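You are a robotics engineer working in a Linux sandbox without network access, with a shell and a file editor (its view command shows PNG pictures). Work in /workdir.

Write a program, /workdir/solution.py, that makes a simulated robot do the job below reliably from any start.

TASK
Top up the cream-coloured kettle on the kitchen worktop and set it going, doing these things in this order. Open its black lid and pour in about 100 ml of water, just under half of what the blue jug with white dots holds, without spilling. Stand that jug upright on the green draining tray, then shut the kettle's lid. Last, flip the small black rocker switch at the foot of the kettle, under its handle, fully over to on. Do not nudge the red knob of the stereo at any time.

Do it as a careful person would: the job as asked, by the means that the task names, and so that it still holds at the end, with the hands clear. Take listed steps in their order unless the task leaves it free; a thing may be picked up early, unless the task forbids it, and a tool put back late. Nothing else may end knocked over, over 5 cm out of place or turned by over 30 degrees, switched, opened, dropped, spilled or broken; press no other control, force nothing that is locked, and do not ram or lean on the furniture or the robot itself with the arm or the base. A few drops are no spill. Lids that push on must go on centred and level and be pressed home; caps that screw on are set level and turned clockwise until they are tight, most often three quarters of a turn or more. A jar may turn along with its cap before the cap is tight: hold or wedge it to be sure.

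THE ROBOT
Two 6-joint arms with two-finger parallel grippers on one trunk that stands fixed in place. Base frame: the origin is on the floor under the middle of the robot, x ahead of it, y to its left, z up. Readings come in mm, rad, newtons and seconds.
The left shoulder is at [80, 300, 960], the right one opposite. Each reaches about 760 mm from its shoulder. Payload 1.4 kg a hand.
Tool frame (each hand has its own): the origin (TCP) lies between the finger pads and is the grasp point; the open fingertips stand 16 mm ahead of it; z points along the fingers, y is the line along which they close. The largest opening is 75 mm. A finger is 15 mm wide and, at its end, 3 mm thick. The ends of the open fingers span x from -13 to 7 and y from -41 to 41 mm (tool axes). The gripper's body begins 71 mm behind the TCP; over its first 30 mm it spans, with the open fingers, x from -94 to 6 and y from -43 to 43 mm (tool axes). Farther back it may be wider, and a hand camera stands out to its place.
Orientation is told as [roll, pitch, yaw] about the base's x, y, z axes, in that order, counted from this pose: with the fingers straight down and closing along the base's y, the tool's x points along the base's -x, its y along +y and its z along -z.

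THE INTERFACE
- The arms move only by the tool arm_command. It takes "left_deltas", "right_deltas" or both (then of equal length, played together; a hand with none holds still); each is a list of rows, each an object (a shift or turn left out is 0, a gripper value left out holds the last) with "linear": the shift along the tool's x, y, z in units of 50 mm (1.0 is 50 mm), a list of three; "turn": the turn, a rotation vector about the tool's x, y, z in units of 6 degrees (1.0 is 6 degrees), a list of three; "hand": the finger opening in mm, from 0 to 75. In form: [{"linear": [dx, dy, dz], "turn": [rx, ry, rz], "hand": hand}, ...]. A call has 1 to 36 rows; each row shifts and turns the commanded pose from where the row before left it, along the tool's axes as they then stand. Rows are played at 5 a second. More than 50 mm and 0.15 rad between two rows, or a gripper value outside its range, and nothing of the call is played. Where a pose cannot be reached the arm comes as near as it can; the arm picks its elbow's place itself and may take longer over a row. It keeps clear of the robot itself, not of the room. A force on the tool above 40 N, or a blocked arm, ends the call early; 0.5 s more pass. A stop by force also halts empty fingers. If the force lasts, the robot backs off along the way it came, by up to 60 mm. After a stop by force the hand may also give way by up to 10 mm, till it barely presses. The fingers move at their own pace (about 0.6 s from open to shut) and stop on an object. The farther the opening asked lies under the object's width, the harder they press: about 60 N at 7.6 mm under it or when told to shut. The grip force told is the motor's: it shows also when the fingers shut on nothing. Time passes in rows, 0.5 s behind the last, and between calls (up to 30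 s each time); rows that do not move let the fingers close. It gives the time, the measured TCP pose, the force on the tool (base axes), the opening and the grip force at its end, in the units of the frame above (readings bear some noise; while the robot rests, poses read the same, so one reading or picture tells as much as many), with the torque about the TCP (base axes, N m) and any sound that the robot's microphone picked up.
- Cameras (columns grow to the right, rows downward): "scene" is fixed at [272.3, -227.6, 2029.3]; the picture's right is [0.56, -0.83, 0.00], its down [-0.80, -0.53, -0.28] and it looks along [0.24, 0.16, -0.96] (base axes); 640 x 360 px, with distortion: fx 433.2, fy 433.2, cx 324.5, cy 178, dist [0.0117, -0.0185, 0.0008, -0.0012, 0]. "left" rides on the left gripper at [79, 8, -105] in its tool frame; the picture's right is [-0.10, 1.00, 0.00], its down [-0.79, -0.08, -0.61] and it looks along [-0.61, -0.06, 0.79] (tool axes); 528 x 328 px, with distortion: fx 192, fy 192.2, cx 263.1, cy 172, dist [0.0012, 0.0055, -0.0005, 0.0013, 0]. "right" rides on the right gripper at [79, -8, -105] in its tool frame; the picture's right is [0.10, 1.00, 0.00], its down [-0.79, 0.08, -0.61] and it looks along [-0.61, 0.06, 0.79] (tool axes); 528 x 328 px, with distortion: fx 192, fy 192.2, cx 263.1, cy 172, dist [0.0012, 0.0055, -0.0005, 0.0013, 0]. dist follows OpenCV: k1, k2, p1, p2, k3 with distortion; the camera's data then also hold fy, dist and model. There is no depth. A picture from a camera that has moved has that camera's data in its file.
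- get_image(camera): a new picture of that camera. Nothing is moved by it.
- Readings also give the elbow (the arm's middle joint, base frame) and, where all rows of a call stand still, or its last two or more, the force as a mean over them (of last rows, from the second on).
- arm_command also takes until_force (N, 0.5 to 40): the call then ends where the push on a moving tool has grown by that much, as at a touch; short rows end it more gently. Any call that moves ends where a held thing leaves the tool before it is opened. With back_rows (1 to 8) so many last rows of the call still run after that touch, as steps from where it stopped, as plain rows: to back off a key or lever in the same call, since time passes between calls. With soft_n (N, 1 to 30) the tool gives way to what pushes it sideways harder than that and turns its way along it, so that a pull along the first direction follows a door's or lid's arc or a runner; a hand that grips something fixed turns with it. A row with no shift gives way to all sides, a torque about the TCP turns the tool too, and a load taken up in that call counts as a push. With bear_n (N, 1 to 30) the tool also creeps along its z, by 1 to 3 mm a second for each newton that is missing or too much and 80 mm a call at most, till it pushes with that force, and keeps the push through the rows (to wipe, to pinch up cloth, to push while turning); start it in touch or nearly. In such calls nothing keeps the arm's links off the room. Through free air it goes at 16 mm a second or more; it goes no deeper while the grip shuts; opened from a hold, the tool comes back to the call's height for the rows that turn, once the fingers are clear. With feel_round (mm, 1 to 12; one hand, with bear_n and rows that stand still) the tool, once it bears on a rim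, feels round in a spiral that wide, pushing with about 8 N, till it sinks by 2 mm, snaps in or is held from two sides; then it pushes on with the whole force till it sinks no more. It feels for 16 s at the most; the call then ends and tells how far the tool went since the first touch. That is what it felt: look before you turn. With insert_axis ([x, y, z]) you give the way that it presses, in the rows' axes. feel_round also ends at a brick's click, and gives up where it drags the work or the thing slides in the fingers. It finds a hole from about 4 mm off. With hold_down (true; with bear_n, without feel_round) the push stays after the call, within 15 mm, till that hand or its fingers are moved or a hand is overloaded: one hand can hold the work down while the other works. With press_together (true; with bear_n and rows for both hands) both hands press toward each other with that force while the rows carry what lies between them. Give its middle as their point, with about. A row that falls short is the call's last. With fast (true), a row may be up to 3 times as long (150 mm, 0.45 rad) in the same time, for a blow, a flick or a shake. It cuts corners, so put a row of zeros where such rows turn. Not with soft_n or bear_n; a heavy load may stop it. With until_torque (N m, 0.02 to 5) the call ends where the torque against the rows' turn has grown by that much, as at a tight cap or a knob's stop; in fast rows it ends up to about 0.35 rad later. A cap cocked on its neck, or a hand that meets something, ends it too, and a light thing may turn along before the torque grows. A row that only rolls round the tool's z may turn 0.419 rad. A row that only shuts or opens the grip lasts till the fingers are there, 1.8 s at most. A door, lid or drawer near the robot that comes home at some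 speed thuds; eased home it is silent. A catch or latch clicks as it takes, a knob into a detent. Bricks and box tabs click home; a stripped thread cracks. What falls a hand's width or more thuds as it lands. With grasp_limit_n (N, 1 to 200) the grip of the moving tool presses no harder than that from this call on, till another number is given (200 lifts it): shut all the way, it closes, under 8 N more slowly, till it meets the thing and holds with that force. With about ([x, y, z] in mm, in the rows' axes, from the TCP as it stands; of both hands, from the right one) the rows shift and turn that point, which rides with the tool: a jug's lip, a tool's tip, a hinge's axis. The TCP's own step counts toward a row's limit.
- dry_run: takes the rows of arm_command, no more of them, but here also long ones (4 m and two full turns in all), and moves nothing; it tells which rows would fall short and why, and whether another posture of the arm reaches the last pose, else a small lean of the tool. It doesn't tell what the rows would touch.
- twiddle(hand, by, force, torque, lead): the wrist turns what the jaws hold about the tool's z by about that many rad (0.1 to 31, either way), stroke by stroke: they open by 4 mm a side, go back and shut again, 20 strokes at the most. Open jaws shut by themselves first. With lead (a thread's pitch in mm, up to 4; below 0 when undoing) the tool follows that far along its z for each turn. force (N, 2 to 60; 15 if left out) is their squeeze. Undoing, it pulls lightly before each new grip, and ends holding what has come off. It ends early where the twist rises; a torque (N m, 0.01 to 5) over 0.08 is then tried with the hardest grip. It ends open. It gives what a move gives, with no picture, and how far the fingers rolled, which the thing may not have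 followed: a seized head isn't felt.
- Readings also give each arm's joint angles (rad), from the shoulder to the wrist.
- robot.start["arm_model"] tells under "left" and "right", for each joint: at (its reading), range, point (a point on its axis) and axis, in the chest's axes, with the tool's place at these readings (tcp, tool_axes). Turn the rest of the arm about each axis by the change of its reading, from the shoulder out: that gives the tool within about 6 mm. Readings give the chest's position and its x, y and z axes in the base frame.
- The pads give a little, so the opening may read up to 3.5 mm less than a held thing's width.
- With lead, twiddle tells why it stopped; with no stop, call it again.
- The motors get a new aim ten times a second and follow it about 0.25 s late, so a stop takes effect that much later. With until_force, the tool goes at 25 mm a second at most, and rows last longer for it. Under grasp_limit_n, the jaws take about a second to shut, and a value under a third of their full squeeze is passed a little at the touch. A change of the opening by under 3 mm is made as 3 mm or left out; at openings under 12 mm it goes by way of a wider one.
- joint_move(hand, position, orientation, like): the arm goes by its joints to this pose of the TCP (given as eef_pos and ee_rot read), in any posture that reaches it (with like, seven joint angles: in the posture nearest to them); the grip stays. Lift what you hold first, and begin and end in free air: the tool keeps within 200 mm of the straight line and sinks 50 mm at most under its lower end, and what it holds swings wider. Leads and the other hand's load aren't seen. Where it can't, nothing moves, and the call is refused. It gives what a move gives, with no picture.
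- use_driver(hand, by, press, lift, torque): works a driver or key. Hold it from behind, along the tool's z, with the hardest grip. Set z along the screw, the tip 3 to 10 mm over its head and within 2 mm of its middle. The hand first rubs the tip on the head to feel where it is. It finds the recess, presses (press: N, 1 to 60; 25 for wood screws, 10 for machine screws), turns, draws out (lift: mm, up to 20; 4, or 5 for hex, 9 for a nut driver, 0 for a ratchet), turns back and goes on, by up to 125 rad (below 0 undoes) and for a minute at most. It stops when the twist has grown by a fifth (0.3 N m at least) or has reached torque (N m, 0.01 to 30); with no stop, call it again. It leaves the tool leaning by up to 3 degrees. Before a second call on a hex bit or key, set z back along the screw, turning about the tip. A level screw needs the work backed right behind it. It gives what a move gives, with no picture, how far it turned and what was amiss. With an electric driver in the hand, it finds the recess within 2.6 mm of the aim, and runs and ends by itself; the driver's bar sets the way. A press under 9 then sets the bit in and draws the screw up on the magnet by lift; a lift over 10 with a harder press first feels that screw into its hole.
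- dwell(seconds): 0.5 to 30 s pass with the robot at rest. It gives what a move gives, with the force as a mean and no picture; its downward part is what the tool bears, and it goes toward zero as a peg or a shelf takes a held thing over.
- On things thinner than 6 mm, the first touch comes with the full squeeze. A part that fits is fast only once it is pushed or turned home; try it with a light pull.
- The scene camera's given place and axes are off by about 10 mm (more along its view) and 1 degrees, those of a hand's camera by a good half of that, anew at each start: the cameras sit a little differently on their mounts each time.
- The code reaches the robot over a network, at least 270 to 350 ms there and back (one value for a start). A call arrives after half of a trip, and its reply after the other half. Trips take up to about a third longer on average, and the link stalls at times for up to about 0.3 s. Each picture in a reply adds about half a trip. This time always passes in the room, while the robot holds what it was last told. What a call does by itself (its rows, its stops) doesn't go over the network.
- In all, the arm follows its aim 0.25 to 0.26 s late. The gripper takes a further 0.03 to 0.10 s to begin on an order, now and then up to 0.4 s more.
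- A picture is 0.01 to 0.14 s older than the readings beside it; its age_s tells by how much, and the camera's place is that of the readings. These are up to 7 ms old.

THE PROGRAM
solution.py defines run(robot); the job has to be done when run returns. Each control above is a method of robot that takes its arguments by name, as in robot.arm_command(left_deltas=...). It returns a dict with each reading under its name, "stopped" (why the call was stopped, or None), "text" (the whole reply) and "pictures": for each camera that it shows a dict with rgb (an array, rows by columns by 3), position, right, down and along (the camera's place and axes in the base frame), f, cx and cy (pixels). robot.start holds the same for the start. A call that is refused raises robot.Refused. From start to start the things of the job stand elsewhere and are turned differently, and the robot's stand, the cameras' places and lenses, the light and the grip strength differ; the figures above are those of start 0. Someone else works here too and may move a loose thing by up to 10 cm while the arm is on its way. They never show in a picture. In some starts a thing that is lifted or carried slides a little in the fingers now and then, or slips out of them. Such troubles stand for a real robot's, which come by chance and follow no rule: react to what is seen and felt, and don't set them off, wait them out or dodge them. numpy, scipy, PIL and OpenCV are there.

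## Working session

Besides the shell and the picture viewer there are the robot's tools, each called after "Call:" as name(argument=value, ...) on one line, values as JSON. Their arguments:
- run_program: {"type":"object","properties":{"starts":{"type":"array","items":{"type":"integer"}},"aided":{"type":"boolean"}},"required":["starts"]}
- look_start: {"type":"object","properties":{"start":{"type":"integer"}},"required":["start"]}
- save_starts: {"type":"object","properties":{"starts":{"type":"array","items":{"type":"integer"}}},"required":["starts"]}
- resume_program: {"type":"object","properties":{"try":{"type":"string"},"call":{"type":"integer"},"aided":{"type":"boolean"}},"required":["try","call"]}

Start 0 reads:
t: 0.0
left_eef_pos: [306.2, 301.6, 885.0]
left_ee_rot: [0.003, -0.002, -0.002]
left_ft_force: [-0.4, 0.0, -0.8]
left_ft_torque: [0.0, 0.02, -0.02]
left_opening: 74.9
left_gripper_force: 0.2
left_joint angles: [-0.003, 0.138, 0.0, 2.063, 0.937, 1.574, -0.005]
left_elbow: [115.9, 299.9, 1220.8]
right_eef_pos: [398.9, -300.2, 884.6]
right_ee_rot: [-0.007, -0.007, 0.007]
right_ft_force: [0.0, 1.7, -0.8]
right_ft_torque: [0.02, -0.01, 0.03]
right_opening: 74.9
right_gripper_force: 0.0
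right_joint angles: [0.003, 0.468, 0.0, 1.627, 1.04, 1.578, -0.003]
right_elbow: [198.9, -300.0, 1196.1]
chest position: [0.0, -0.1, 960.0]
chest axes: [[1.0, 0.0, 0.0], [0.0, 1.0, 0.0], [0.0, 0.0, 1.0]]
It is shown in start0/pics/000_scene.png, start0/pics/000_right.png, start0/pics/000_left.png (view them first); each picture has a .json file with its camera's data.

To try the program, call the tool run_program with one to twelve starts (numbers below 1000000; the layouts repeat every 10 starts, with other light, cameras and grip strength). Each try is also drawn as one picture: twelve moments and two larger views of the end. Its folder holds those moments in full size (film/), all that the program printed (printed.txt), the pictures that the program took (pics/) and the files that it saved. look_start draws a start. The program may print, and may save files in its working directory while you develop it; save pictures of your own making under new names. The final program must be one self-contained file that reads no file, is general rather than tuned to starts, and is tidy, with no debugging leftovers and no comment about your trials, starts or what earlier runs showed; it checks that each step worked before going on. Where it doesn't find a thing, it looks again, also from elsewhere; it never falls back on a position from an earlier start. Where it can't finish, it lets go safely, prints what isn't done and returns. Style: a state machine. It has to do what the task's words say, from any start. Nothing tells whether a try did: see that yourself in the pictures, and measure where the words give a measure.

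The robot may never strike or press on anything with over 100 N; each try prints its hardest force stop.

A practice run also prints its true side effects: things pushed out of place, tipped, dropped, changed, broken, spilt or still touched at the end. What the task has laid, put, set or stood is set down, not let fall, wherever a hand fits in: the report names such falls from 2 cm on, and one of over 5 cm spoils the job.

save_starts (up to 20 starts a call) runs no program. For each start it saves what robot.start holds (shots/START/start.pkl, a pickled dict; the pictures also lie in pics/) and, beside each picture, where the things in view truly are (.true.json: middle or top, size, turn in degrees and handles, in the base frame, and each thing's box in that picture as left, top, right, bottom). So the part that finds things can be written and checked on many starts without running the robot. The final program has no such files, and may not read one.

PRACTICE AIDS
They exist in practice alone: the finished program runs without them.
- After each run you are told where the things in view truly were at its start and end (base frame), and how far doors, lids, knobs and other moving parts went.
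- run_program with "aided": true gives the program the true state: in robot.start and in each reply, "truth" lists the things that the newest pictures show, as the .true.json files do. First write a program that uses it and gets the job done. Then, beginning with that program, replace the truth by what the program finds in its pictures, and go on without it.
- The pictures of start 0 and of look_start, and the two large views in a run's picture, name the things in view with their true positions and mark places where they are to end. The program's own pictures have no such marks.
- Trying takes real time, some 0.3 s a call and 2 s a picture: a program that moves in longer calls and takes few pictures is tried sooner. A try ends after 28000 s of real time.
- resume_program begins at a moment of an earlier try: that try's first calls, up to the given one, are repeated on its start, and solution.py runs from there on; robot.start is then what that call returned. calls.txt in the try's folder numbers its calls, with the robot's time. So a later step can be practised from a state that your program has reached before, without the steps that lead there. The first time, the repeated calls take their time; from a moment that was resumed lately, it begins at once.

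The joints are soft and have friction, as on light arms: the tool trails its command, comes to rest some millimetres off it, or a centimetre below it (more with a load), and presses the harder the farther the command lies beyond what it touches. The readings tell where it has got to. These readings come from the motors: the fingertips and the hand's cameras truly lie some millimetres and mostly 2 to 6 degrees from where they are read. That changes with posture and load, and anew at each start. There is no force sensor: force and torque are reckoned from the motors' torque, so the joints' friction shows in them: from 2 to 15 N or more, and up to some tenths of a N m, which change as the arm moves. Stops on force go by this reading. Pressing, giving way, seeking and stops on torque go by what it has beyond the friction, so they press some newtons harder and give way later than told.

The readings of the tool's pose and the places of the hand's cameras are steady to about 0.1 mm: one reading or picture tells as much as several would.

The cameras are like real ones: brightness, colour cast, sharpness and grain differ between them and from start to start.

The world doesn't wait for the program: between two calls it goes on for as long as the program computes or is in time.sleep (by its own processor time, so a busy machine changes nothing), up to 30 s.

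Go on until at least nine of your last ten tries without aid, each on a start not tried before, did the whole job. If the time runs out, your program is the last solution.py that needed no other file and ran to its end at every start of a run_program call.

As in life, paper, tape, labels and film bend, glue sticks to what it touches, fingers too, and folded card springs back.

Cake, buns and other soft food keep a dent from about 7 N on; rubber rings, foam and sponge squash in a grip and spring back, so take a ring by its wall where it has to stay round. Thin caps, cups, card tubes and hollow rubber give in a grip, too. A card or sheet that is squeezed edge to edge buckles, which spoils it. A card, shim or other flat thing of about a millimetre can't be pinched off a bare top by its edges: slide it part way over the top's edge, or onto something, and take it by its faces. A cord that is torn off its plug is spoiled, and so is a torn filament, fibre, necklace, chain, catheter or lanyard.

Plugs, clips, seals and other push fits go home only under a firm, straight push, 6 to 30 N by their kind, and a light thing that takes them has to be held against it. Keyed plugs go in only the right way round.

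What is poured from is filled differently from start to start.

```bash
cd /workdir; ls -laR . | head -50; cat start0/pics/*.json; python3 -c "import cv2, scipy, numpy; print(cv2.__version__, scipy.__version__, numpy.__version__)"; nproc; free -g
```

```text
.:
total 16
drwxr-xr-x  4 agent agent 4096 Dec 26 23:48 .
drwxr-xr-x 22 root  root  4096 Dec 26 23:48 ..
drwxr-xr-x  2 agent agent 4096 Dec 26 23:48 pics
drwxr-xr-x  3 agent agent 4096 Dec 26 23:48 start0

./pics:
total 8
drwxr-xr-x 2 agent agent 4096 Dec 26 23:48 .
drwxr-xr-x 4 agent agent 4096 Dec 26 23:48 ..

./start0:
total 12
drwxr-xr-x 3 agent agent 4096 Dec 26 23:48 .
drwxr-xr-x 4 agent agent 4096 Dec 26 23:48 ..
drwxr-xr-x 2 agent agent 4096 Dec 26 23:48 pics

./start0/pics:
total 812
drwxr-xr-x 2 agent agent   4096 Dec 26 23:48 .
drwxr-xr-x 3 agent agent   4096 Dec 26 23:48 ..
-rw-r--r-- 1 agent agent    271 Jan  1  1970 000_left.json
-rw-r--r-- 1 agent agent 213073 Jan  1  1970 000_left.png
-rw-r--r-- 1 agent agent    275 Jan  1  1970 000_right.json
-rw-r--r-- 1 agent agent 252717 Jan  1  1970 000_right.png
-rw-r--r-- 1 agent agent    275 Jan  1  1970 000_scene.json
-rw-r--r-- 1 agent agent 339630 Jan  1  1970 000_scene.png
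{"position": [227.4, 309.6, 990.3], "right": [0.098, 0.9952, 0.0017], "down": [0.7864, -0.0785, 0.6127], "along": [0.61, -0.0587, -0.7903], "f": 192.0, "cx": 263.1, "cy": 172.0, "fy": 192.2, "dist": [0.0012, 0.0055, -0.0005, 0.0013, 0], "model": "radial", "age_s": 0.035}{"position": [317.7, -307.3, 988.2], "right": [-0.1058, 0.9944, -0.0081], "down": [0.7829, 0.0884, 0.6159], "along": [0.6131, 0.0588, -0.7879], "f": 192.0, "cx": 263.1, "cy": 172.0, "fy": 192.2, "dist": [0.0012, 0.0055, -0.0005, 0.0013, 0], "model": "radial", "age_s": 0.042}{"position": [272.3, -227.6, 2029.3], "right": [0.5553, -0.8317, 0.0], "down": [-0.7975, -0.5325, -0.2835], "along": [0.2358, 0.1574, -0.959], "f": 433.2, "cx": 324.5, "cy": 178.0, "fy": 433.2, "dist": [0.0117, -0.0185, 0.0008, -0.0012, 0], "model": "radial", "age_s": 0.124}4.12.0 1.16.1 2.3.5
2
               total        used        free      shared  buff/cache   available
Mem:               3           0           3           0           0           3
Swap:              0           0           0
```

View /workdir/start0/pics/000_scene.png

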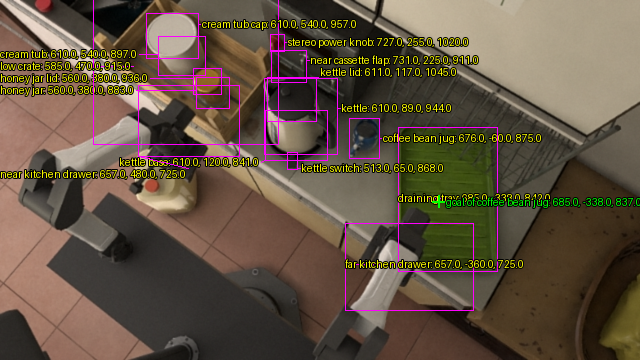

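View /workdir/start0/pics/000_right.png

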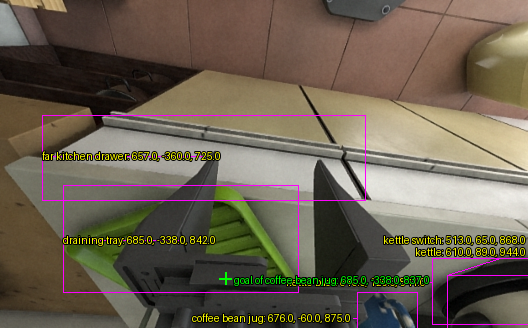

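View /workdir/start0/pics/000_left.png

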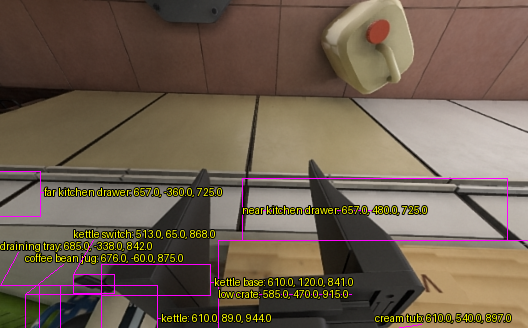

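Call:
save_starts(starts=[0,1,2,3,4,5,6,7,8,9,10,11,12,13,14,15,16,17,18,19])

```text
shots/0: start.pkl, pics/000_scene.true.json, pics/000_right.true.json, pics/000_left.true.json
shots/1: start.pkl, pics/000_scene.true.json, pics/000_right.true.json, pics/000_left.true.json
shots/2: start.pkl, pics/000_scene.true.json, pics/000_right.true.json, pics/000_left.true.json
shots/3: start.pkl, pics/000_scene.true.json, pics/000_right.true.json, pics/000_left.true.json
shots/4: start.pkl, pics/000_scene.true.json, pics/000_right.true.json, pics/000_left.true.json
shots/5: start.pkl, pics/000_scene.true.json, pics/000_right.true.json, pics/000_left.true.json
shots/6: start.pkl, pics/000_scene.true.json, pics/000_right.true.json, pics/000_left.true.json
shots/7: start.pkl, pics/000_scene.true.json, pics/000_right.true.json, pics/000_left.true.json
shots/8: start.pkl, pics/000_scene.true.json, pics/000_right.true.json, pics/000_left.true.json
shots/9: start.pkl, pics/000_scene.true.json, pics/000_right.true.json, pics/000_left.true.json
shots/10: start.pkl, pics/000_scene.true.json, pics/000_right.true.json, pics/000_left.true.json
shots/11: start.pkl, pics/000_scene.true.json, pics/000_right.true.json, pics/000_left.true.json
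shots/12: start.pkl, pics/000_scene.true.json, pics/000_right.true.json, pics/000_left.true.json
shots/13: start.pkl, pics/000_scene.true.json, pics/000_right.true.json, pics/000_left.true.json
shots/14: start.pkl, pics/000_scene.true.json, pics/000_right.true.json, pics/000_left.true.json
shots/15: start.pkl, pics/000_scene.true.json, pics/000_right.true.json, pics/000_left.true.json
shots/16: start.pkl, pics/000_scene.true.json, pics/000_right.true.json, pics/000_left.true.json
shots/17: start.pkl, pics/000_scene.true.json, pics/000_right.true.json, pics/000_left.true.json
shots/18: start.pkl, pics/000_scene.true.json, pics/000_right.true.json, pics/000_left.true.json
shots/19: start.pkl, pics/000_scene.true.json, pics/000_right.true.json, pics/000_left.true.json
```

Call:
look_start(start=1)

```text
t: 0.0
left_eef_pos: [397.5, 298.6, 885.6]
left_ee_rot: [0.0, -0.002, -0.009]
left_ft_force: [0.2, -0.2, 0.4]
left_ft_torque: [-0.01, 0.0, 0.02]
left_opening: 75.1
left_gripper_force: 0.0
left_joint angles: [0.005, 0.466, 0.0, 1.625, 1.047, 1.571, -0.005]
left_elbow: [199.2, 299.0, 1196.0]
right_eef_pos: [397.5, -299.7, 884.6]
right_ee_rot: [-0.006, -0.004, 0.009]
right_ft_force: [0.0, -0.1, 0.2]
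right_ft_torque: [0.01, 0.01, -0.01]
right_opening: 75.1
right_gripper_force: 0.0
right_joint angles: [0.003, 0.466, 0.0, 1.63, 1.042, 1.576, -0.005]
right_elbow: [199.0, -299.1, 1195.9]
chest position: [-0.0, -0.2, 960.0]
chest axes: [[1.0, 0.0, 0.0], [0.0, 1.0, 0.0], [0.0, 0.0, 1.0]]
pictures: runs/002_start1/pics/000_scene.png, runs/002_start1/pics/000_right.png, runs/002_start1/pics/000_left.png
```

```bash
cd /workdir; cat shots/0/pics/000_scene.true.json; echo; ls shots/0/pics; python3 -c "
import pickle
d=pickle.load(open('shots/0/start.pkl','rb'))
for k,v in d.items():
    if k=='pictures':
        for c,p in v.items(): print(c,{a:(b if a!='rgb' else b.shape) for a,b in p.items()})
    else: print(k,repr(v))
"
```

```text
{"time_s": 0.0, "things": [{"name": "kettle lid", "centre": [611.0, 117.0, 1045.0], "handles": [[610.0, 133.0, 1068.0]], "moves": "turns", "axis": [1.0, 0.0, 0.0], "pivot": [610.0, 58.0, 1045.0], "now": -0.0, "shut_open": [0.0, 82.0], "box": [267, 77, 316, 121]}, {"name": "coffee bean jug", "centre": [676.0, -60.0, 875.0], "size": [120.0, 68.0, 90.0], "yaw": 180.0, "tilt": 0, "foot_top_z": [830.0, 920.0], "handles": [[624.0, -60.0, 884.0]], "box": [349, 118, 379, 158]}, {"name": "kettle", "centre": [610.0, 89.0, 944.0], "size": [219.0, 156.0, 196.0], "yaw": -90.0, "tilt": 0, "foot_top_z": [846.0, 1042.0], "handles": [[610.0, -5.0, 959.0]], "box": [264, 78, 337, 154]}, {"name": "draining tray", "centre": [685.0, -338.0, 842.0], "size": [260.0, 400.0, 25.0], "yaw": -58.0, "tilt": 0, "foot_top_z": [830.0, 855.0], "box": [398, 127, 497, 271]}, {"name": "kettle switch", "centre": [513.0, 65.0, 868.0], "handles": [[509.0, 62.0, 872.0]], "moves": "turns", "axis": [0.5, -0.87, 0.0], "pivot": [547.0, 84.0, 868.0], "now": -0.0, "shut_open": [0.0, 14.0],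 "box": [287, 152, 297, 169]}, {"name": "stereo power knob", "centre": [727.0, 255.0, 1020.0], "handles": [[719.0, 255.0, 1020.0]], "moves": "turns", "axis": [1.0, 0.0, 0.0], "pivot": [738.0, 255.0, 1020.0], "now": 0.0, "shut_open": [0.0, 70.0], "box": [270, 34, 284, 51]}, {"name": "honey jar", "centre": [560.0, 380.0, 883.0], "size": [80.0, 80.0, 94.0], "yaw": -120.0, "tilt": 0, "foot_top_z": [836.0, 929.0], "box": [196, 77, 229, 108]}, {"name": "honey jar lid", "centre": [560.0, 380.0, 936.0], "size": [73.0, 73.0, 12.0], "yaw": -120.0, "tilt": 0, "foot_top_z": [930.0, 942.0], "box": [193, 68, 221, 94]}, {"name": "far kitchen drawer", "centre": [657.0, -360.0, 725.0], "handles": [[474.0, -360.0, 688.0]], "moves": "slides", "axis": [-1.0, 0.0, 0.0], "now": 0.0, "shut_open": [0.0, 343.0], "box": [345, 223, 473, 310]}, {"name": "low crate", "centre": [585.0, 470.0, 915.0], "size": [420.0, 250.0, 170.0], "yaw": -90.0, "tilt": 0, "foot_top_z": [830.0, 1000.0], "box": [93, -5, 278, 144]}, {"name": "kettle base", "centre": [610.0, 120.0, 841.0], "size": [179.0, 179.0, 23.0], "yaw": -90.0, "tilt": 0, "foot_top_z": [830.0, 853.0], "box": [265, 110, 327, 160]}, {"name": "cream tub", "centre": [610.0, 540.0, 897.0], "size": [134.0, 134.0, 122.0], "yaw": -140.0, "tilt": 0, "foot_top_z": [836.0, 958.0], "box": [158, 36, 205, 75]}, {"name": "cream tub cap", "centre": [610.0, 540.0, 957.0], "size": [142.0, 142.0, 10.0], "yaw": -140.0, "tilt": 0, "foot_top_z": [952.0, 962.0], "box": [146, 13, 198, 58]}, {"name": "near kitchen drawer", "centre": [657.0, 480.0, 725.0], "handles": [[474.0, 480.0, 688.0]], "moves": "slides", "axis": [-1.0, 0.0, 0.0], "now": 0.0, "shut_open": [0.0, 343.0], "box": [138, 85, 239, 156]}, {"name": "near cassette flap", "centre": [731.0, 225.0, 911.0], "handles":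 [[721.0, 225.0, 949.0]], "moves": "turns", "axis": [0.0, -1.0, 0.0], "pivot": [730.0, 225.0, 865.0], "now": -0.0, "shut_open": [0.0, 38.0], "box": [271, 50, 306, 82]}]}
000_left.json
000_left.png
000_left.true.json
000_right.json
000_right.png
000_right.true.json
000_scene.json
000_scene.png
000_scene.true.json
stopped None
text 't: 0.0\nleft_eef_pos: [306.2, 301.6, 885.0]\nleft_ee_rot: [0.003, -0.002, -0.002]\nleft_ft_force: [-0.4, 0.0, -0.8]\nleft_ft_torque: [0.0, 0.02, -0.02]\nleft_opening: 74.9\nleft_gripper_force: 0.2\nleft_joint angles: [-0.003, 0.138, 0.0, 2.063, 0.937, 1.574, -0.005]\nleft_elbow: [115.9, 299.9, 1220.8]\nright_eef_pos: [398.9, -300.2, 884.6]\nright_ee_rot: [-0.007, -0.007, 0.007]\nright_ft_force: [0.0, 1.7, -0.8]\nright_ft_torque: [0.02, -0.01, 0.03]\nright_opening: 74.9\nright_gripper_force: 0.0\nright_joint angles: [0.003, 0.468, 0.0, 1.627, 1.04, 1.578, -0.003]\nright_elbow: [198.9, -300.0, 1196.1]\nchest position: [0.0, -0.1, 960.0]\nchest axes: [[1.0, 0.0, 0.0], [0.0, 1.0, 0.0], [0.0, 0.0, 1.0]]'
t 0.0
left_eef_pos [306.2, 301.6, 885.0]
left_ee_rot [0.003, -0.002, -0.002]
left_ft_force [-0.4, 0.0, -0.8]
left_ft_torque [0.0, 0.02, -0.02]
left_opening 74.9
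left_gripper_force 0.2
left_joint angles [-0.003, 0.138, 0.0, 2.063, 0.937, 1.574, -0.005]
left_elbow [115.9, 299.9, 1220.8]
right_eef_pos [398.9, -300.2, 884.6]
right_ee_rot [-0.007, -0.007, 0.007]
right_ft_force [0.0, 1.7, -0.8]
right_ft_torque [0.02, -0.01, 0.03]
right_opening 74.9
right_gripper_force 0.0
right_joint angles [0.003, 0.468, 0.0, 1.627, 1.04, 1.578, -0.003]
right_elbow [198.9, -300.0, 1196.1]
chest position [0.0, -0.1, 960.0]
chest axes [[1.0, 0.0, 0.0], [0.0, 1.0, 0.0], [0.0, 0.0, 1.0]]
scene {'position': array([ 272.3, -227.6, 2029.3]), 'right': array([ 0.5553, -0.8317,  0.    ]), 'down': array([-0.7975, -0.5325, -0.2835]), 'along': array([ 0.2358,  0.1574, -0.959 ]), 'f': 433.2, 'cx': 324.5, 'cy': 178.0, 'fy': 433.2, 'dist': array([ 0.0117, -0.0185,  0.0008, -0.0012,  0.    ]), 'model': 'radial', 'age_s': 0.124, 'rgb': (360, 640, 3)}
right {'position': array([ 317.7, -307.3,  988.2]), 'right': array([-0.1058,  0.9944, -0.0081]), 'down': array([0.7829, 0.0884, 0.6159]), 'along': array([ 0.6131,  0.0588, -0.7879]), 'f': 192.0, 'cx': 263.1, 'cy': 172.0, 'fy': 192.2, 'dist': array([ 0.0012,  0.0055, -0.0005,  0.0013,  0.    ]), 'model': 'radial', 'age_s': 0.042, 'rgb': (328, 528, 3)}
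left {'position': array([227.4, 309.6, 990.3]), 'right': array([0.098 , 0.9952, 0.0017]), 'down': array([ 0.7864, -0.0785,  0.6127]), 'along': array([ 0.61  , -0.0587, -0.7903]), 'f': 192.0, 'cx': 263.1, 'cy': 172.0, 'fy': 192.2, 'dist': array([ 0.0012,  0.0055, -0.0005,  0.0013,  0.    ]), 'model': 'radial', 'age_s': 0.035, 'rgb': (328, 528, 3)}
arm_model {'left': {'at': [-0.00384, 0.13806, 0.0, 2.06368, 0.93759, 1.57341, -0.00524], 'range': [[-2.58309, 3.01942], [-1.53589, 2.05949], [0.0, 0.0], [0.03491, 3.05433], [-1.53589, 1.53589], [0.03491, 3.10669], [-2.05949, 2.05949]], 'point': [[60.0, 300.0, -40.9], [80.0, 300.1, 0.0], [80.0, 300.1, 0.0], [116.3, 300.2, 261.5], [349.6, 301.1, 165.4], [389.2, 301.3, 91.5], [349.8, 301.2, 56.1]], 'axis': [[0.0, 0.0, -1.0], [-0.0038, 1.0, 0.0], [0.0, 0.0, 0.0], [-0.0038, 1.0, 0.0], [-0.0038, 1.0, 0.0], [1.0, 0.0038, 0.0025], [-0.0025, -0.0027, 1.0]], 'slides': [False, False, False, False, False, False, False], 'tcp': [306.1, 301.6, -75.0], 'tool_axes': [[-1.0, 0.0015, -0.0025], [0.0015, 1.0, 0.0027], [0.0025, 0.0027, -1.0]]}, 'right': {'at': [0.00297, 0.46775, 0.0, 1.627, 1.03987, 1.57725, -0.00436], 'range': [[-2.58309, 3.01942], [-1.53589, 2.05949], [0.0, 0.0], [0.03491, 3.05433], [-1.53589, 1.53589], [0.03491, 3.10669], [-2.05949, 2.05949]], 'point': [[60.0, -300.0, -40.9], [80.0, -299.9, 0.0], [80.0, -299.9, 0.0], [199.0, -299.6, 235.6], [441.2, -298.9, 165.0], [481.2, -298.8, 91.3], [442.0, -299.1, 55.7]], 'axis': [[0.0, 0.0, 1.0], [-0.0029, 1.0, 0.0], [0.0, 0.0, 0.0], [-0.0029, 1.0, 0.0], [-0.0029, 1.0, 0.0], [-1.0, -0.0029, -0.007], [0.0071, -0.0064, -1.0]], 'slides': [False, False, False, False, False, False, False], 'tcp': [398.9, -300.3, -75.6], 'tool_axes': [[-1.0, -0.0072, -0.007], [-0.0072, 1.0, -0.0065], [0.0071, -0.0064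, -1.0]]}}
```

View /workdir/runs/002_start1/pics/000_scene.png

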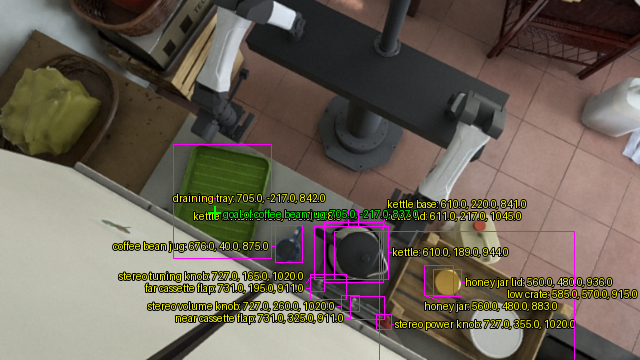

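```bash
cd /workdir; cat > tab.py <<'E'
import json,pickle,numpy as np,sys
for s in range(20):
    T={}
    for c in ('scene','left','right'):
        for t in json.load(open(f'shots/{s}/pics/000_{c}.true.json'))['things']: T[t['name']]=t
    d=pickle.load(open(f'shots/{s}/start.pkl','rb'))
    p=d['pictures']['scene']
    print('---',s,'cam',p['position'],p['along'],p['f'],p['rgb'].shape,d['pictures']['left']['rgb'].shape,d['pictures']['left']['f'],'L',d['left_eef_pos'],'R',d['right_eef_pos'],d['chest position'])
    for n,t in T.items():
        if any(k in n for k in ('kettle','jug','tray','power','crate')) and (s<11):
            print('  ',n,{k:v for k,v in t.items() if k not in('name','box','moves','tilt','now')})
    print('   others',[n for n in T if not any(k in n for k in ('kettle','jug','tray','power','crate'))])
E
python3 tab.py | cut -c1-260
```

```text
--- 0 cam [ 272.3 -227.6 2029.3] [ 0.2358  0.1574 -0.959 ] 433.2 (360, 640, 3) (328, 528, 3) 192.0 L [306.2, 301.6, 885.0] R [398.9, -300.2, 884.6] [0.0, -0.1, 960.0]
   kettle lid {'centre': [611.0, 117.0, 1045.0], 'handles': [[610.0, 133.0, 1068.0]], 'axis': [1.0, 0.0, 0.0], 'pivot': [610.0, 58.0, 1045.0], 'shut_open': [0.0, 82.0]}
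   coffee bean jug {'centre': [676.0, -60.0, 875.0], 'size': [120.0, 68.0, 90.0], 'yaw': 180.0, 'foot_top_z': [830.0, 920.0], 'handles': [[624.0, -60.0, 884.0]]}
   kettle {'centre': [610.0, 89.0, 944.0], 'size': [219.0, 156.0, 196.0], 'yaw': -90.0, 'foot_top_z': [846.0, 1042.0], 'handles': [[610.0, -5.0, 959.0]]}
   draining tray {'centre': [685.0, -338.0, 842.0], 'size': [260.0, 400.0, 25.0], 'yaw': -58.0, 'foot_top_z': [830.0, 855.0]}
   kettle switch {'centre': [513.0, 65.0, 868.0], 'handles': [[509.0, 62.0, 872.0]], 'axis': [0.5, -0.87, 0.0], 'pivot': [547.0, 84.0, 868.0], 'shut_open': [0.0, 14.0]}
   stereo power knob {'centre': [727.0, 255.0, 1020.0], 'handles': [[719.0, 255.0, 1020.0]], 'axis': [1.0, 0.0, 0.0], 'pivot': [738.0, 255.0, 1020.0], 'shut_open': [0.0, 70.0]}
   low crate {'centre': [585.0, 470.0, 915.0], 'size': [420.0, 250.0, 170.0], 'yaw': -90.0, 'foot_top_z': [830.0, 1000.0]}
   kettle base {'centre': [610.0, 120.0, 841.0], 'size': [179.0, 179.0, 23.0], 'yaw': -90.0, 'foot_top_z': [830.0, 853.0]}
   others ['honey jar', 'honey jar lid', 'far kitchen drawer', 'cream tub', 'cream tub cap', 'near kitchen drawer', 'near cassette flap']
--- 1 cam [ 604.3  124.6 1984.8] [-0.1405 -0.0764 -0.9871] 358.1 (360, 640, 3) (328, 528, 3) 192.0 L [397.5, 298.6, 885.6] R [397.5, -299.7, 884.6] [-0.0, -0.2, 960.0]
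   kettle lid {'centre': [611.0, 217.0, 1045.0], 'handles': [[610.0, 233.0, 1068.0]], 'axis': [1.0, 0.0, 0.0], 'pivot': [610.0, 158.0, 1045.0], 'shut_open': [0.0, 82.0]}
   coffee bean jug {'centre': [676.0, 40.0, 875.0], 'size': [120.0, 68.0, 90.0], 'yaw': 180.0, 'foot_top_z': [830.0, 920.0], 'handles': [[624.0, 40.0, 884.0]]}
   kettle {'centre': [610.0, 189.0, 944.0], 'size': [219.0, 156.0, 196.0], 'yaw': -90.0, 'foot_top_z': [846.0, 1042.0], 'handles': [[610.0, 95.0, 959.0]]}
   draining tray {'centre': [705.0, -217.0, 842.0], 'size': [260.0, 400.0, 25.0], 'yaw': 106.0, 'foot_top_z': [830.0, 855.0]}
   kettle switch {'centre': [513.0, 165.0, 868.0], 'handles': [[509.0, 162.0, 872.0]], 'axis': [0.5, -0.87, 0.0], 'pivot': [547.0, 184.0, 868.0], 'shut_open': [0.0, 14.0]}
   stereo power knob {'centre': [727.0, 355.0, 1020.0], 'handles': [[719.0, 355.0, 1020.0]], 'axis': [1.0, 0.0, 0.0], 'pivot': [738.0, 355.0, 1020.0], 'shut_open': [0.0, 70.0]}
   kettle base {'centre': [610.0, 220.0, 841.0], 'size': [179.0, 179.0, 23.0], 'yaw': -90.0, 'foot_top_z': [830.0, 853.0]}
   low crate {'centre': [585.0, 570.0, 915.0], 'size': [420.0, 250.0, 170.0], 'yaw': -90.0, 'foot_top_z': [830.0, 1000.0]}
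   others ['honey jar', 'honey jar lid', 'far kitchen drawer', 'middle kitchen drawer', 'near cassette flap', 'far cassette flap', 'stereo volume knob', 'stereo tuning knob']
--- 2 cam [ 543.   173.7 2008. ] [-0.0537 -0.1397 -0.9887] 356.5 (360, 640, 3) (328, 528, 3) 192.0 L [397.6, 297.9, 885.2] R [396.2, -299.8, 884.5] [0.0, -0.3, 960.0]
   kettle lid {'centre': [611.0, 217.0, 1045.0], 'handles': [[610.0, 233.0, 1068.0]], 'axis': [1.0, 0.0, 0.0], 'pivot': [610.0, 158.0, 1045.0], 'shut_open': [0.0, 82.0]}
   coffee bean jug {'centre': [676.0, 40.0, 875.0], 'size': [120.0, 68.0, 90.0], 'yaw': 180.0, 'foot_top_z': [830.0, 920.0], 'handles': [[624.0, 40.0, 884.0]]}
   kettle {'centre': [610.0, 189.0, 944.0], 'size': [219.0, 156.0, 196.0], 'yaw': -90.0, 'foot_top_z': [846.0, 1042.0], 'handles': [[610.0, 95.0, 959.0]]}
   draining tray {'centre': [622.0, -278.0, 842.0], 'size': [260.0, 400.0, 25.0], 'yaw': -22.0, 'foot_top_z': [830.0, 855.0]}
   kettle switch {'centre': [513.0, 165.0, 868.0], 'handles': [[509.0, 162.0, 872.0]], 'axis': [0.5, -0.87, 0.0], 'pivot': [547.0, 184.0, 868.0], 'shut_open': [0.0, 14.0]}
   stereo power knob {'centre': [727.0, 355.0, 1020.0], 'handles': [[719.0, 355.0, 1020.0]], 'axis': [1.0, 0.0, 0.0], 'pivot': [738.0, 355.0, 1020.0], 'shut_open': [0.0, 70.0]}
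   kettle base {'centre': [610.0, 220.0, 841.0], 'size': [179.0, 179.0, 23.0], 'yaw': -90.0, 'foot_top_z': [830.0, 853.0]}
   low crate {'centre': [585.0, 570.0, 915.0], 'size': [420.0, 250.0, 170.0], 'yaw': -90.0, 'foot_top_z': [830.0, 1000.0]}
   others ['honey jar', 'honey jar lid', 'far kitchen drawer', 'middle kitchen drawer', 'near cassette flap', 'far cassette flap', 'stereo volume knob', 'stereo tuning knob']
--- 3 cam [ 501.    18.  2043.2] [ 0.0757 -0.1126 -0.9908] 437.8 (360, 640, 3) (328, 528, 3) 192.0 L [307.2, 299.4, 885.0] R [397.4, -299.2, 884.4] [-0.1, 0.1, 960.0]
   kettle lid {'centre': [611.0, 67.0, 1045.0], 'handles': [[610.0, 83.0, 1068.0]], 'axis': [1.0, 0.0, 0.0], 'pivot': [610.0, 8.0, 1045.0], 'shut_open': [0.0, 82.0]}
   coffee bean jug {'centre': [676.0, -110.0, 875.0], 'size': [120.0, 68.0, 90.0], 'yaw': 180.0, 'foot_top_z': [830.0, 920.0], 'handles': [[624.0, -110.0, 884.0]]}
   kettle {'centre': [610.0, 39.0, 944.0], 'size': [219.0, 156.0, 196.0], 'yaw': -90.0, 'foot_top_z': [846.0, 1042.0], 'handles': [[610.0, -55.0, 959.0]]}
   draining tray {'centre': [633.0, -375.0, 842.0], 'size': [260.0, 400.0, 25.0], 'yaw': -93.0, 'foot_top_z': [830.0, 855.0]}
   kettle switch {'centre': [513.0, 15.0, 868.0], 'handles': [[509.0, 12.0, 872.0]], 'axis': [0.5, -0.87, 0.0], 'pivot': [547.0, 34.0, 868.0], 'shut_open': [0.0, 14.0]}
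   stereo power knob {'centre': [727.0, 205.0, 1020.0], 'handles': [[719.0, 205.0, 1020.0]], 'axis': [1.0, 0.0, 0.0], 'pivot': [738.0, 205.0, 1020.0], 'shut_open': [0.0, 70.0]}
   low crate {'centre': [585.0, 420.0, 915.0], 'size': [420.0, 250.0, 170.0], 'yaw': -90.0, 'foot_top_z': [830.0, 1000.0]}
   kettle base {'centre': [610.0, 70.0, 841.0], 'size': [179.0, 179.0, 23.0], 'yaw': -90.0, 'foot_top_z': [830.0, 853.0]}
   others ['honey jar', 'honey jar lid', 'far kitchen drawer', 'cream tub', 'cream tub cap', 'near kitchen drawer', 'middle kitchen drawer', 'near cassette flap']
--- 4 cam [ 454.4 -322.4 2042.1] [ 0.0299  0.2224 -0.9745] 329.3 (360, 640, 3) (328, 528, 3) 192.0 L [305.9, 299.9, 884.5] R [394.8, -300.3, 884.5] [-0.0, 0.1, 960.2]
   kettle lid {'centre': [611.0, 167.0, 1045.0], 'handles': [[610.0, 183.0, 1068.0]], 'axis': [1.0, 0.0, 0.0], 'pivot': [610.0, 108.0, 1045.0], 'shut_open': [0.0, 82.0]}
   coffee bean jug {'centre': [676.0, -10.0, 875.0], 'size': [120.0, 68.0, 90.0], 'yaw': 180.0, 'foot_top_z': [830.0, 920.0], 'handles': [[624.0, -10.0, 884.0]]}
   kettle {'centre': [610.0, 139.0, 944.0], 'size': [219.0, 156.0, 196.0], 'yaw': -90.0, 'foot_top_z': [846.0, 1042.0], 'handles': [[610.0, 45.0, 959.0]]}
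   draining tray {'centre': [641.0, -310.0, 842.0], 'size': [260.0, 400.0, 25.0], 'yaw': 142.0, 'foot_top_z': [830.0, 855.0]}
   kettle switch {'centre': [513.0, 115.0, 868.0], 'handles': [[509.0, 112.0, 872.0]], 'axis': [0.5, -0.87, 0.0], 'pivot': [547.0, 134.0, 868.0], 'shut_open': [0.0, 14.0]}
   stereo power knob {'centre': [727.0, 305.0, 1020.0], 'handles': [[719.0, 305.0, 1020.0]], 'axis': [1.0, 0.0, 0.0], 'pivot': [738.0, 305.0, 1020.0], 'shut_open': [0.0, 70.0]}
   kettle base {'centre': [610.0, 170.0, 841.0], 'size': [179.0, 179.0, 23.0], 'yaw': -90.0, 'foot_top_z': [830.0, 853.0]}
   low crate {'centre': [585.0, 520.0, 915.0], 'size': [420.0, 250.0, 170.0], 'yaw': -90.0, 'foot_top_z': [830.0, 1000.0]}
   others ['honey jar', 'honey jar lid', 'far kitchen drawer', 'cream tub', 'near cassette flap', 'cream tub cap', 'middle kitchen drawer', 'near kitchen drawer']
--- 5 cam [ 359.2   10.2 1985.6] [ 1.618e-01  5.000e-04 -9.868e-01] 483.7 (360, 640, 3) (328, 528, 3) 192.0 L [306.0, 302.4, 884.9] R [396.5, -299.8, 884.6] [-0.1, 0.1, 959.9]
   kettle lid {'centre': [611.0, 167.0, 1045.0], 'handles': [[610.0, 183.0, 1068.0]], 'axis': [1.0, 0.0, 0.0], 'pivot': [610.0, 108.0, 1045.0], 'shut_open': [0.0, 82.0]}
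   coffee bean jug {'centre': [676.0, -10.0, 875.0], 'size': [120.0, 68.0, 90.0], 'yaw': 180.0, 'foot_top_z': [830.0, 920.0], 'handles': [[624.0, -10.0, 884.0]]}
   kettle {'centre': [610.0, 139.0, 944.0], 'size': [219.0, 156.0, 196.0], 'yaw': -90.0, 'foot_top_z': [846.0, 1042.0], 'handles': [[610.0, 45.0, 959.0]]}
   draining tray {'centre': [694.0, -218.0, 842.0], 'size': [260.0, 400.0, 25.0], 'yaw': 86.0, 'foot_top_z': [830.0, 855.0]}
   kettle switch {'centre': [513.0, 115.0, 868.0], 'handles': [[509.0, 112.0, 872.0]], 'axis': [0.5, -0.87, 0.0], 'pivot': [547.0, 134.0, 868.0], 'shut_open': [0.0, 14.0]}
   stereo power knob {'centre': [727.0, 305.0, 1020.0], 'handles': [[719.0, 305.0, 1020.0]], 'axis': [1.0, 0.0, 0.0], 'pivot': [738.0, 305.0, 1020.0], 'shut_open': [0.0, 70.0]}
   kettle base {'centre': [610.0, 170.0, 841.0], 'size': [179.0, 179.0, 23.0], 'yaw': -90.0, 'foot_top_z': [830.0, 853.0]}
   low crate {'centre': [585.0, 520.0, 915.0], 'size': [420.0, 250.0, 170.0], 'yaw': -90.0, 'foot_top_z': [830.0, 1000.0]}
   others ['honey jar', 'honey jar lid', 'far kitchen drawer', 'cream tub', 'cream tub cap', 'near cassette flap', 'middle kitchen drawer', 'near kitchen drawer']
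--- 6 cam [ 317.2   45.  2000.3] [ 0.2185 -0.084  -0.9722] 452.1 (360, 640, 3) (328, 528, 3) 192.0 L [302.6, 300.8, 891.3] R [396.6, -299.5, 884.0] [0.0, 0.1, 960.1]
   kettle lid {'centre': [611.0, 117.0, 1045.0], 'handles': [[610.0, 133.0, 1068.0]], 'axis': [1.0, 0.0, 0.0], 'pivot': [610.0, 58.0, 1045.0], 'shut_open': [0.0, 82.0]}
   coffee bean jug {'centre': [716.0, -99.0, 875.0], 'size': [120.0, 68.0, 90.0], 'yaw': -150.0, 'foot_top_z': [830.0, 920.0], 'handles': [[671.0, -125.0, 884.0]]}
   kettle {'centre': [610.0, 89.0, 944.0], 'size': [219.0, 156.0, 196.0], 'yaw': -90.0, 'foot_top_z': [846.0, 1042.0], 'handles': [[610.0, -5.0, 959.0]]}
   draining tray {'centre': [708.0, -321.0, 842.0], 'size': [260.0, 400.0, 25.0], 'yaw': 93.0, 'foot_top_z': [830.0, 855.0]}
   kettle switch {'centre': [513.0, 65.0, 868.0], 'handles': [[509.0, 62.0, 872.0]], 'axis': [0.5, -0.87, 0.0], 'pivot': [547.0, 84.0, 868.0], 'shut_open': [0.0, 14.0]}
   stereo power knob {'centre': [727.0, 255.0, 1020.0], 'handles': [[719.0, 255.0, 1020.0]], 'axis': [1.0, 0.0, 0.0], 'pivot': [738.0, 255.0, 1020.0], 'shut_open': [0.0, 70.0]}
   low crate {'centre': [585.0, 470.0, 915.0], 'size': [420.0, 250.0, 170.0], 'yaw': -90.0, 'foot_top_z': [830.0, 1000.0]}
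   kettle base {'centre': [610.0, 120.0, 841.0], 'size': [179.0, 179.0, 23.0], 'yaw': -90.0, 'foot_top_z': [830.0, 853.0]}
   others ['honey jar', 'honey jar lid', 'far kitchen drawer', 'cream tub', 'cream tub cap', 'near kitchen drawer', 'near cassette flap']
--- 7 cam [ 351.2 -137.9 1960.3] [ 0.235   0.1248 -0.9639] 462.4 (360, 640, 3) (328, 528, 3) 192.0 L [398.6, 299.9, 884.0] R [399.3, -297.2, 883.9] [-0.1, -0.1, 959.9]
   kettle lid {'centre': [661.0, 117.0, 1045.0], 'handles': [[660.0, 133.0, 1068.0]], 'axis': [1.0, 0.0, 0.0], 'pivot': [660.0, 58.0, 1045.0], 'shut_open': [0.0, 82.0]}
   coffee bean jug {'centre': [726.0, -60.0, 875.0], 'size': [120.0, 68.0, 90.0], 'yaw': 180.0, 'foot_top_z': [830.0, 920.0], 'handles': [[674.0, -60.0, 884.0]]}
   kettle {'centre': [660.0, 89.0, 944.0], 'size': [219.0, 156.0, 196.0], 'yaw': -90.0, 'foot_top_z': [846.0, 1042.0], 'handles': [[660.0, -5.0, 959.0]]}
   draining tray {'centre': [694.0, -266.0, 842.0], 'size': [260.0, 400.0, 25.0], 'yaw': -83.0, 'foot_top_z': [830.0, 855.0]}
   kettle switch {'centre': [563.0, 65.0, 868.0], 'handles': [[559.0, 62.0, 872.0]], 'axis': [0.5, -0.87, 0.0], 'pivot': [597.0, 84.0, 868.0], 'shut_open': [0.0, 14.0]}
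   stereo power knob {'centre': [777.0, 255.0, 1020.0], 'handles': [[769.0, 255.0, 1020.0]], 'axis': [1.0, 0.0, 0.0], 'pivot': [788.0, 255.0, 1020.0], 'shut_open': [0.0, 70.0]}
   low crate {'centre': [635.0, 470.0, 915.0], 'size': [420.0, 250.0, 170.0], 'yaw': -90.0, 'foot_top_z': [830.0, 1000.0]}
   kettle base {'centre': [660.0, 120.0, 841.0], 'size': [179.0, 179.0, 23.0], 'yaw': -90.0, 'foot_top_z': [830.0, 853.0]}
   others ['honey jar', 'honey jar lid', 'far kitchen drawer', 'cream tub', 'cream tub cap', 'near cassette flap', 'near kitchen drawer', 'middle kitchen drawer']
--- 8 cam [ 469.2  131.3 1959.7] [ 0.0907 -0.0819 -0.9925] 462.6 (360, 640, 3) (328, 528, 3) 192.0 L [393.9, 301.1, 890.2] R [399.3, -297.5, 884.8] [-0.0, -0.0, 960.0]
   kettle lid {'centre': [611.0, 217.0, 1045.0], 'handles': [[610.0, 233.0, 1068.0]], 'axis': [1.0, 0.0, 0.0], 'pivot': [610.0, 158.0, 1045.0], 'shut_open': [0.0, 82.0]}
   coffee bean jug {'centre': [676.0, 40.0, 875.0], 'size': [120.0, 68.0, 90.0], 'yaw': 180.0, 'foot_top_z': [830.0, 920.0], 'handles': [[624.0, 40.0, 884.0]]}
   kettle {'centre': [610.0, 189.0, 944.0], 'size': [219.0, 156.0, 196.0], 'yaw': -90.0, 'foot_top_z': [846.0, 1042.0], 'handles': [[610.0, 95.0, 959.0]]}
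   draining tray {'centre': [656.0, -185.0, 842.0], 'size': [260.0, 400.0, 25.0], 'yaw': -97.0, 'foot_top_z': [830.0, 855.0]}
   kettle switch {'centre': [513.0, 165.0, 868.0], 'handles': [[509.0, 162.0, 872.0]], 'axis': [0.5, -0.87, 0.0], 'pivot': [547.0, 184.0, 868.0], 'shut_open': [0.0, 14.0]}
   stereo power knob {'centre': [727.0, 355.0, 1020.0], 'handles': [[719.0, 355.0, 1020.0]], 'axis': [1.0, 0.0, 0.0], 'pivot': [738.0, 355.0, 1020.0], 'shut_open': [0.0, 70.0]}
   kettle base {'centre': [610.0, 220.0, 841.0], 'size': [179.0, 179.0, 23.0], 'yaw': -90.0, 'foot_top_z': [830.0, 853.0]}
   low crate {'centre': [586.0, 571.0, 915.0], 'size': [420.0, 250.0, 170.0], 'yaw': -90.0, 'foot_top_z': [830.0, 1000.0]}
   others ['honey jar', 'honey jar lid', 'far kitchen drawer', 'near cassette flap', 'middle kitchen drawer', 'far cassette flap', 'stereo volume knob', 'stereo tuning knob']
--- 9 cam [ 488.2 -249.1 2064.4] [ 0.011   0.1422 -0.9898] 351.7 (360, 640, 3) (328, 528, 3) 192.0 L [304.9, 302.7, 884.8] R [397.1, -299.7, 884.8] [-0.1, -0.0, 960.1]
   kettle lid {'centre': [611.0, 167.0, 1045.0], 'handles': [[610.0, 183.0, 1068.0]], 'axis': [1.0, 0.0, 0.0], 'pivot': [610.0, 108.0, 1045.0], 'shut_open': [0.0, 82.0]}
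   coffee bean jug {'centre': [676.0, -10.0, 875.0], 'size': [120.0, 68.0, 90.0], 'yaw': 180.0, 'foot_top_z': [830.0, 920.0], 'handles': [[624.0, -10.0, 884.0]]}
   kettle {'centre': [610.0, 139.0, 944.0], 'size': [219.0, 156.0, 196.0], 'yaw': -90.0, 'foot_top_z': [846.0, 1042.0], 'handles': [[610.0, 45.0, 959.0]]}
   draining tray {'centre': [680.0, -297.0, 842.0], 'size': [260.0, 400.0, 25.0], 'yaw': -37.0, 'foot_top_z': [830.0, 855.0]}
   kettle switch {'centre': [513.0, 115.0, 868.0], 'handles': [[509.0, 112.0, 872.0]], 'axis': [0.5, -0.87, 0.0], 'pivot': [547.0, 134.0, 868.0], 'shut_open': [0.0, 14.0]}
   stereo power knob {'centre': [727.0, 305.0, 1020.0], 'handles': [[719.0, 305.0, 1020.0]], 'axis': [1.0, 0.0, 0.0], 'pivot': [738.0, 305.0, 1020.0], 'shut_open': [0.0, 70.0]}
   kettle base {'centre': [610.0, 170.0, 841.0], 'size': [179.0, 179.0, 23.0], 'yaw': -90.0, 'foot_top_z': [830.0, 853.0]}
   low crate {'centre': [585.0, 520.0, 915.0], 'size': [420.0, 250.0, 170.0], 'yaw': -90.0, 'foot_top_z': [830.0, 1000.0]}
   others ['honey jar', 'honey jar lid', 'far kitchen drawer', 'cream tub', 'near cassette flap', 'middle kitchen drawer', 'near kitchen drawer']
--- 10 cam [ 510.5 -338.9 2056.5] [-0.0378  0.1986 -0.9794] 375.5 (360, 640, 3) (328, 528, 3) 192.0 L [305.7, 300.3, 884.7] R [399.3, -298.0, 884.2] [0.0, -0.0, 959.9]
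   kettle lid {'centre': [611.0, 117.0, 1045.0], 'handles': [[610.0, 133.0, 1068.0]], 'axis': [1.0, 0.0, 0.0], 'pivot': [610.0, 58.0, 1045.0], 'shut_open': [0.0, 82.0]}
   coffee bean jug {'centre': [676.0, -60.0, 875.0], 'size': [120.0, 68.0, 90.0], 'yaw': 180.0, 'foot_top_z': [830.0, 920.0], 'handles': [[624.0, -60.0, 884.0]]}
   kettle {'centre': [610.0, 89.0, 944.0], 'size': [219.0, 156.0, 196.0], 'yaw': -90.0, 'foot_top_z': [846.0, 1042.0], 'handles': [[610.0, -5.0, 959.0]]}
   draining tray {'centre': [685.0, -338.0, 842.0], 'size': [260.0, 400.0, 25.0], 'yaw': -58.0, 'foot_top_z': [830.0, 855.0]}
   kettle switch {'centre': [513.0, 65.0, 868.0], 'handles': [[509.0, 62.0, 872.0]], 'axis': [0.5, -0.87, 0.0], 'pivot': [547.0, 84.0, 868.0], 'shut_open': [0.0, 14.0]}
   stereo power knob {'centre': [727.0, 255.0, 1020.0], 'handles': [[719.0, 255.0, 1020.0]], 'axis': [1.0, 0.0, 0.0], 'pivot': [738.0, 255.0, 1020.0], 'shut_open': [0.0, 70.0]}
   low crate {'centre': [585.0, 470.0, 915.0], 'size': [420.0, 250.0, 170.0], 'yaw': -90.0, 'foot_top_z': [830.0, 1000.0]}
   kettle base {'centre': [610.0, 120.0, 841.0], 'size': [179.0, 179.0, 23.0], 'yaw': -90.0, 'foot_top_z': [830.0, 853.0]}
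   others ['honey jar', 'honey jar lid', 'far kitchen drawer', 'cream tub', 'cream tub cap', 'near kitchen drawer', 'near cassette flap']
--- 11 cam [ 630.8 -106.3 1991.9] [-0.072   0.124  -0.9897] 398.9 (360, 640, 3) (328, 528, 3) 192.0 L [397.0, 299.1, 884.8] R [398.0, -297.6, 884.4] [0.1, 0.0, 960.2]
   others ['honey jar', 'honey jar lid', 'far kitchen drawer', 'near cassette flap', 'middle kitchen drawer', 'far cassette flap', 'stereo volume knob', 'stereo tuning knob']
--- 12 cam [ 229.3 -126.2 1988.3] [ 0.3379  0.0657 -0.9389] 483.7 (360, 640, 3) (328, 528, 3) 192.0 L [397.6, 299.5, 885.7] R [396.2, -299.8, 884.4] [-0.1, -0.0, 960.1]
   others ['honey jar', 'honey jar lid', 'far kitchen drawer', 'near cassette flap', 'middle kitchen drawer', 'far cassette flap', 'stereo volume knob', 'stereo tuning knob']
--- 13 cam [ 209.4 -100.1 1990.5] [ 0.3096  0.0067 -0.9509] 483.7 (360, 640, 3) (328, 528, 3) 192.0 L [306.7, 300.3, 884.9] R [397.5, -297.1, 884.5] [0.1, 0.1, 960.2]
   others ['honey jar', 'honey jar lid', 'far kitchen drawer', 'cream tub', 'cream tub cap', 'near kitchen drawer', 'middle kitchen drawer', 'near cassette flap']
--- 14 cam [ 475.3 -111.9 2066.9] [-0.0022  0.0175 -0.9998] 379.6 (360, 640, 3) (328, 528, 3) 192.0 L [306.1, 302.3, 884.5] R [393.7, -300.5, 884.2] [0.2, 0.2, 960.0]
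   others ['honey jar', 'honey jar lid', 'far kitchen drawer', 'cream tub', 'near cassette flap', 'middle kitchen drawer', 'near kitchen drawer']
--- 15 cam [ 384.2   -7.9 1992.1] [ 0.1114  0.0293 -0.9933] 483.7 (360, 640, 3) (328, 528, 3) 192.0 L [305.8, 302.4, 884.9] R [396.3, -299.9, 884.7] [-0.0, -0.1, 960.1]
   others ['honey jar', 'honey jar lid', 'far kitchen drawer', 'cream tub', 'cream tub cap', 'near cassette flap', 'middle kitchen drawer', 'near kitchen drawer']
--- 16 cam [ 523.3 -248.  2031.3] [-0.0225  0.1497 -0.9885] 422.6 (360, 640, 3) (328, 528, 3) 192.0 L [304.3, 300.3, 888.9] R [396.7, -297.2, 884.4] [-0.1, 0.1, 960.0]
   others ['honey jar', 'honey jar lid', 'far kitchen drawer', 'cream tub', 'near kitchen drawer', 'near cassette flap']
--- 17 cam [ 422.2 -113.7 1979.7] [ 0.1774  0.0823 -0.9807] 483.7 (360, 640, 3) (328, 528, 3) 192.0 L [398.5, 299.4, 884.8] R [399.5, -300.6, 884.2] [-0.0, 0.0, 960.0]
   others ['honey jar', 'honey jar lid', 'far kitchen drawer', 'cream tub', 'cream tub cap', 'near cassette flap', 'near kitchen drawer', 'middle kitchen drawer']
--- 18 cam [ 296.7   76.4 1928.3] [ 0.2201 -0.0328 -0.9749] 483.7 (360, 640, 3) (328, 528, 3) 192.0 L [394.7, 299.6, 890.2] R [399.1, -300.2, 885.3] [-0.0, 0.1, 960.0]
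   others ['honey jar', 'honey jar lid', 'far kitchen drawer', 'near cassette flap', 'middle kitchen drawer', 'far cassette flap', 'stereo volume knob', 'stereo tuning knob']
--- 19 cam [ 320.3 -390.3 2001.3] [ 0.1666  0.3071 -0.937 ] 334.0 (360, 640, 3) (328, 528, 3) 192.0 L [305.5, 302.6, 884.6] R [397.3, -300.8, 884.4] [-0.1, -0.1, 960.0]
   others ['honey jar', 'honey jar lid', 'far kitchen drawer', 'cream tub', 'cream tub cap', 'near cassette flap', 'middle kitchen drawer', 'near kitchen drawer']
```

```bash
cd /workdir; python3 -c "
import cv2,numpy as np
ims=[cv2.imread(f'shots/{s}/pics/000_scene.png') for s in range(20)]
print([i.shape for i in ims])
for k in range(2):
    rows=[]
    for r in range(4):
        row=[]
        for c in range(3):
            i=k*10+r*3+c
            im=cv2.resize(ims[i],(640,360)) if r*3+c<10 else np.zeros((360,640,3),np.uint8)
            row.append(im)
        rows.append(np.hstack(row))
    cv2.imwrite(f'pics/m{k}.png',np.vstack(rows))
"
```

```text
[(360, 640, 3), (360, 640, 3), (360, 640, 3), (360, 640, 3), (360, 640, 3), (360, 640, 3), (360, 640, 3), (360, 640, 3), (360, 640, 3), (360, 640, 3), (360, 640, 3), (360, 640, 3), (360, 640, 3), (360, 640, 3), (360, 640, 3), (360, 640, 3), (360, 640, 3), (360, 640, 3), (360, 640, 3), (360, 640, 3)]
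```

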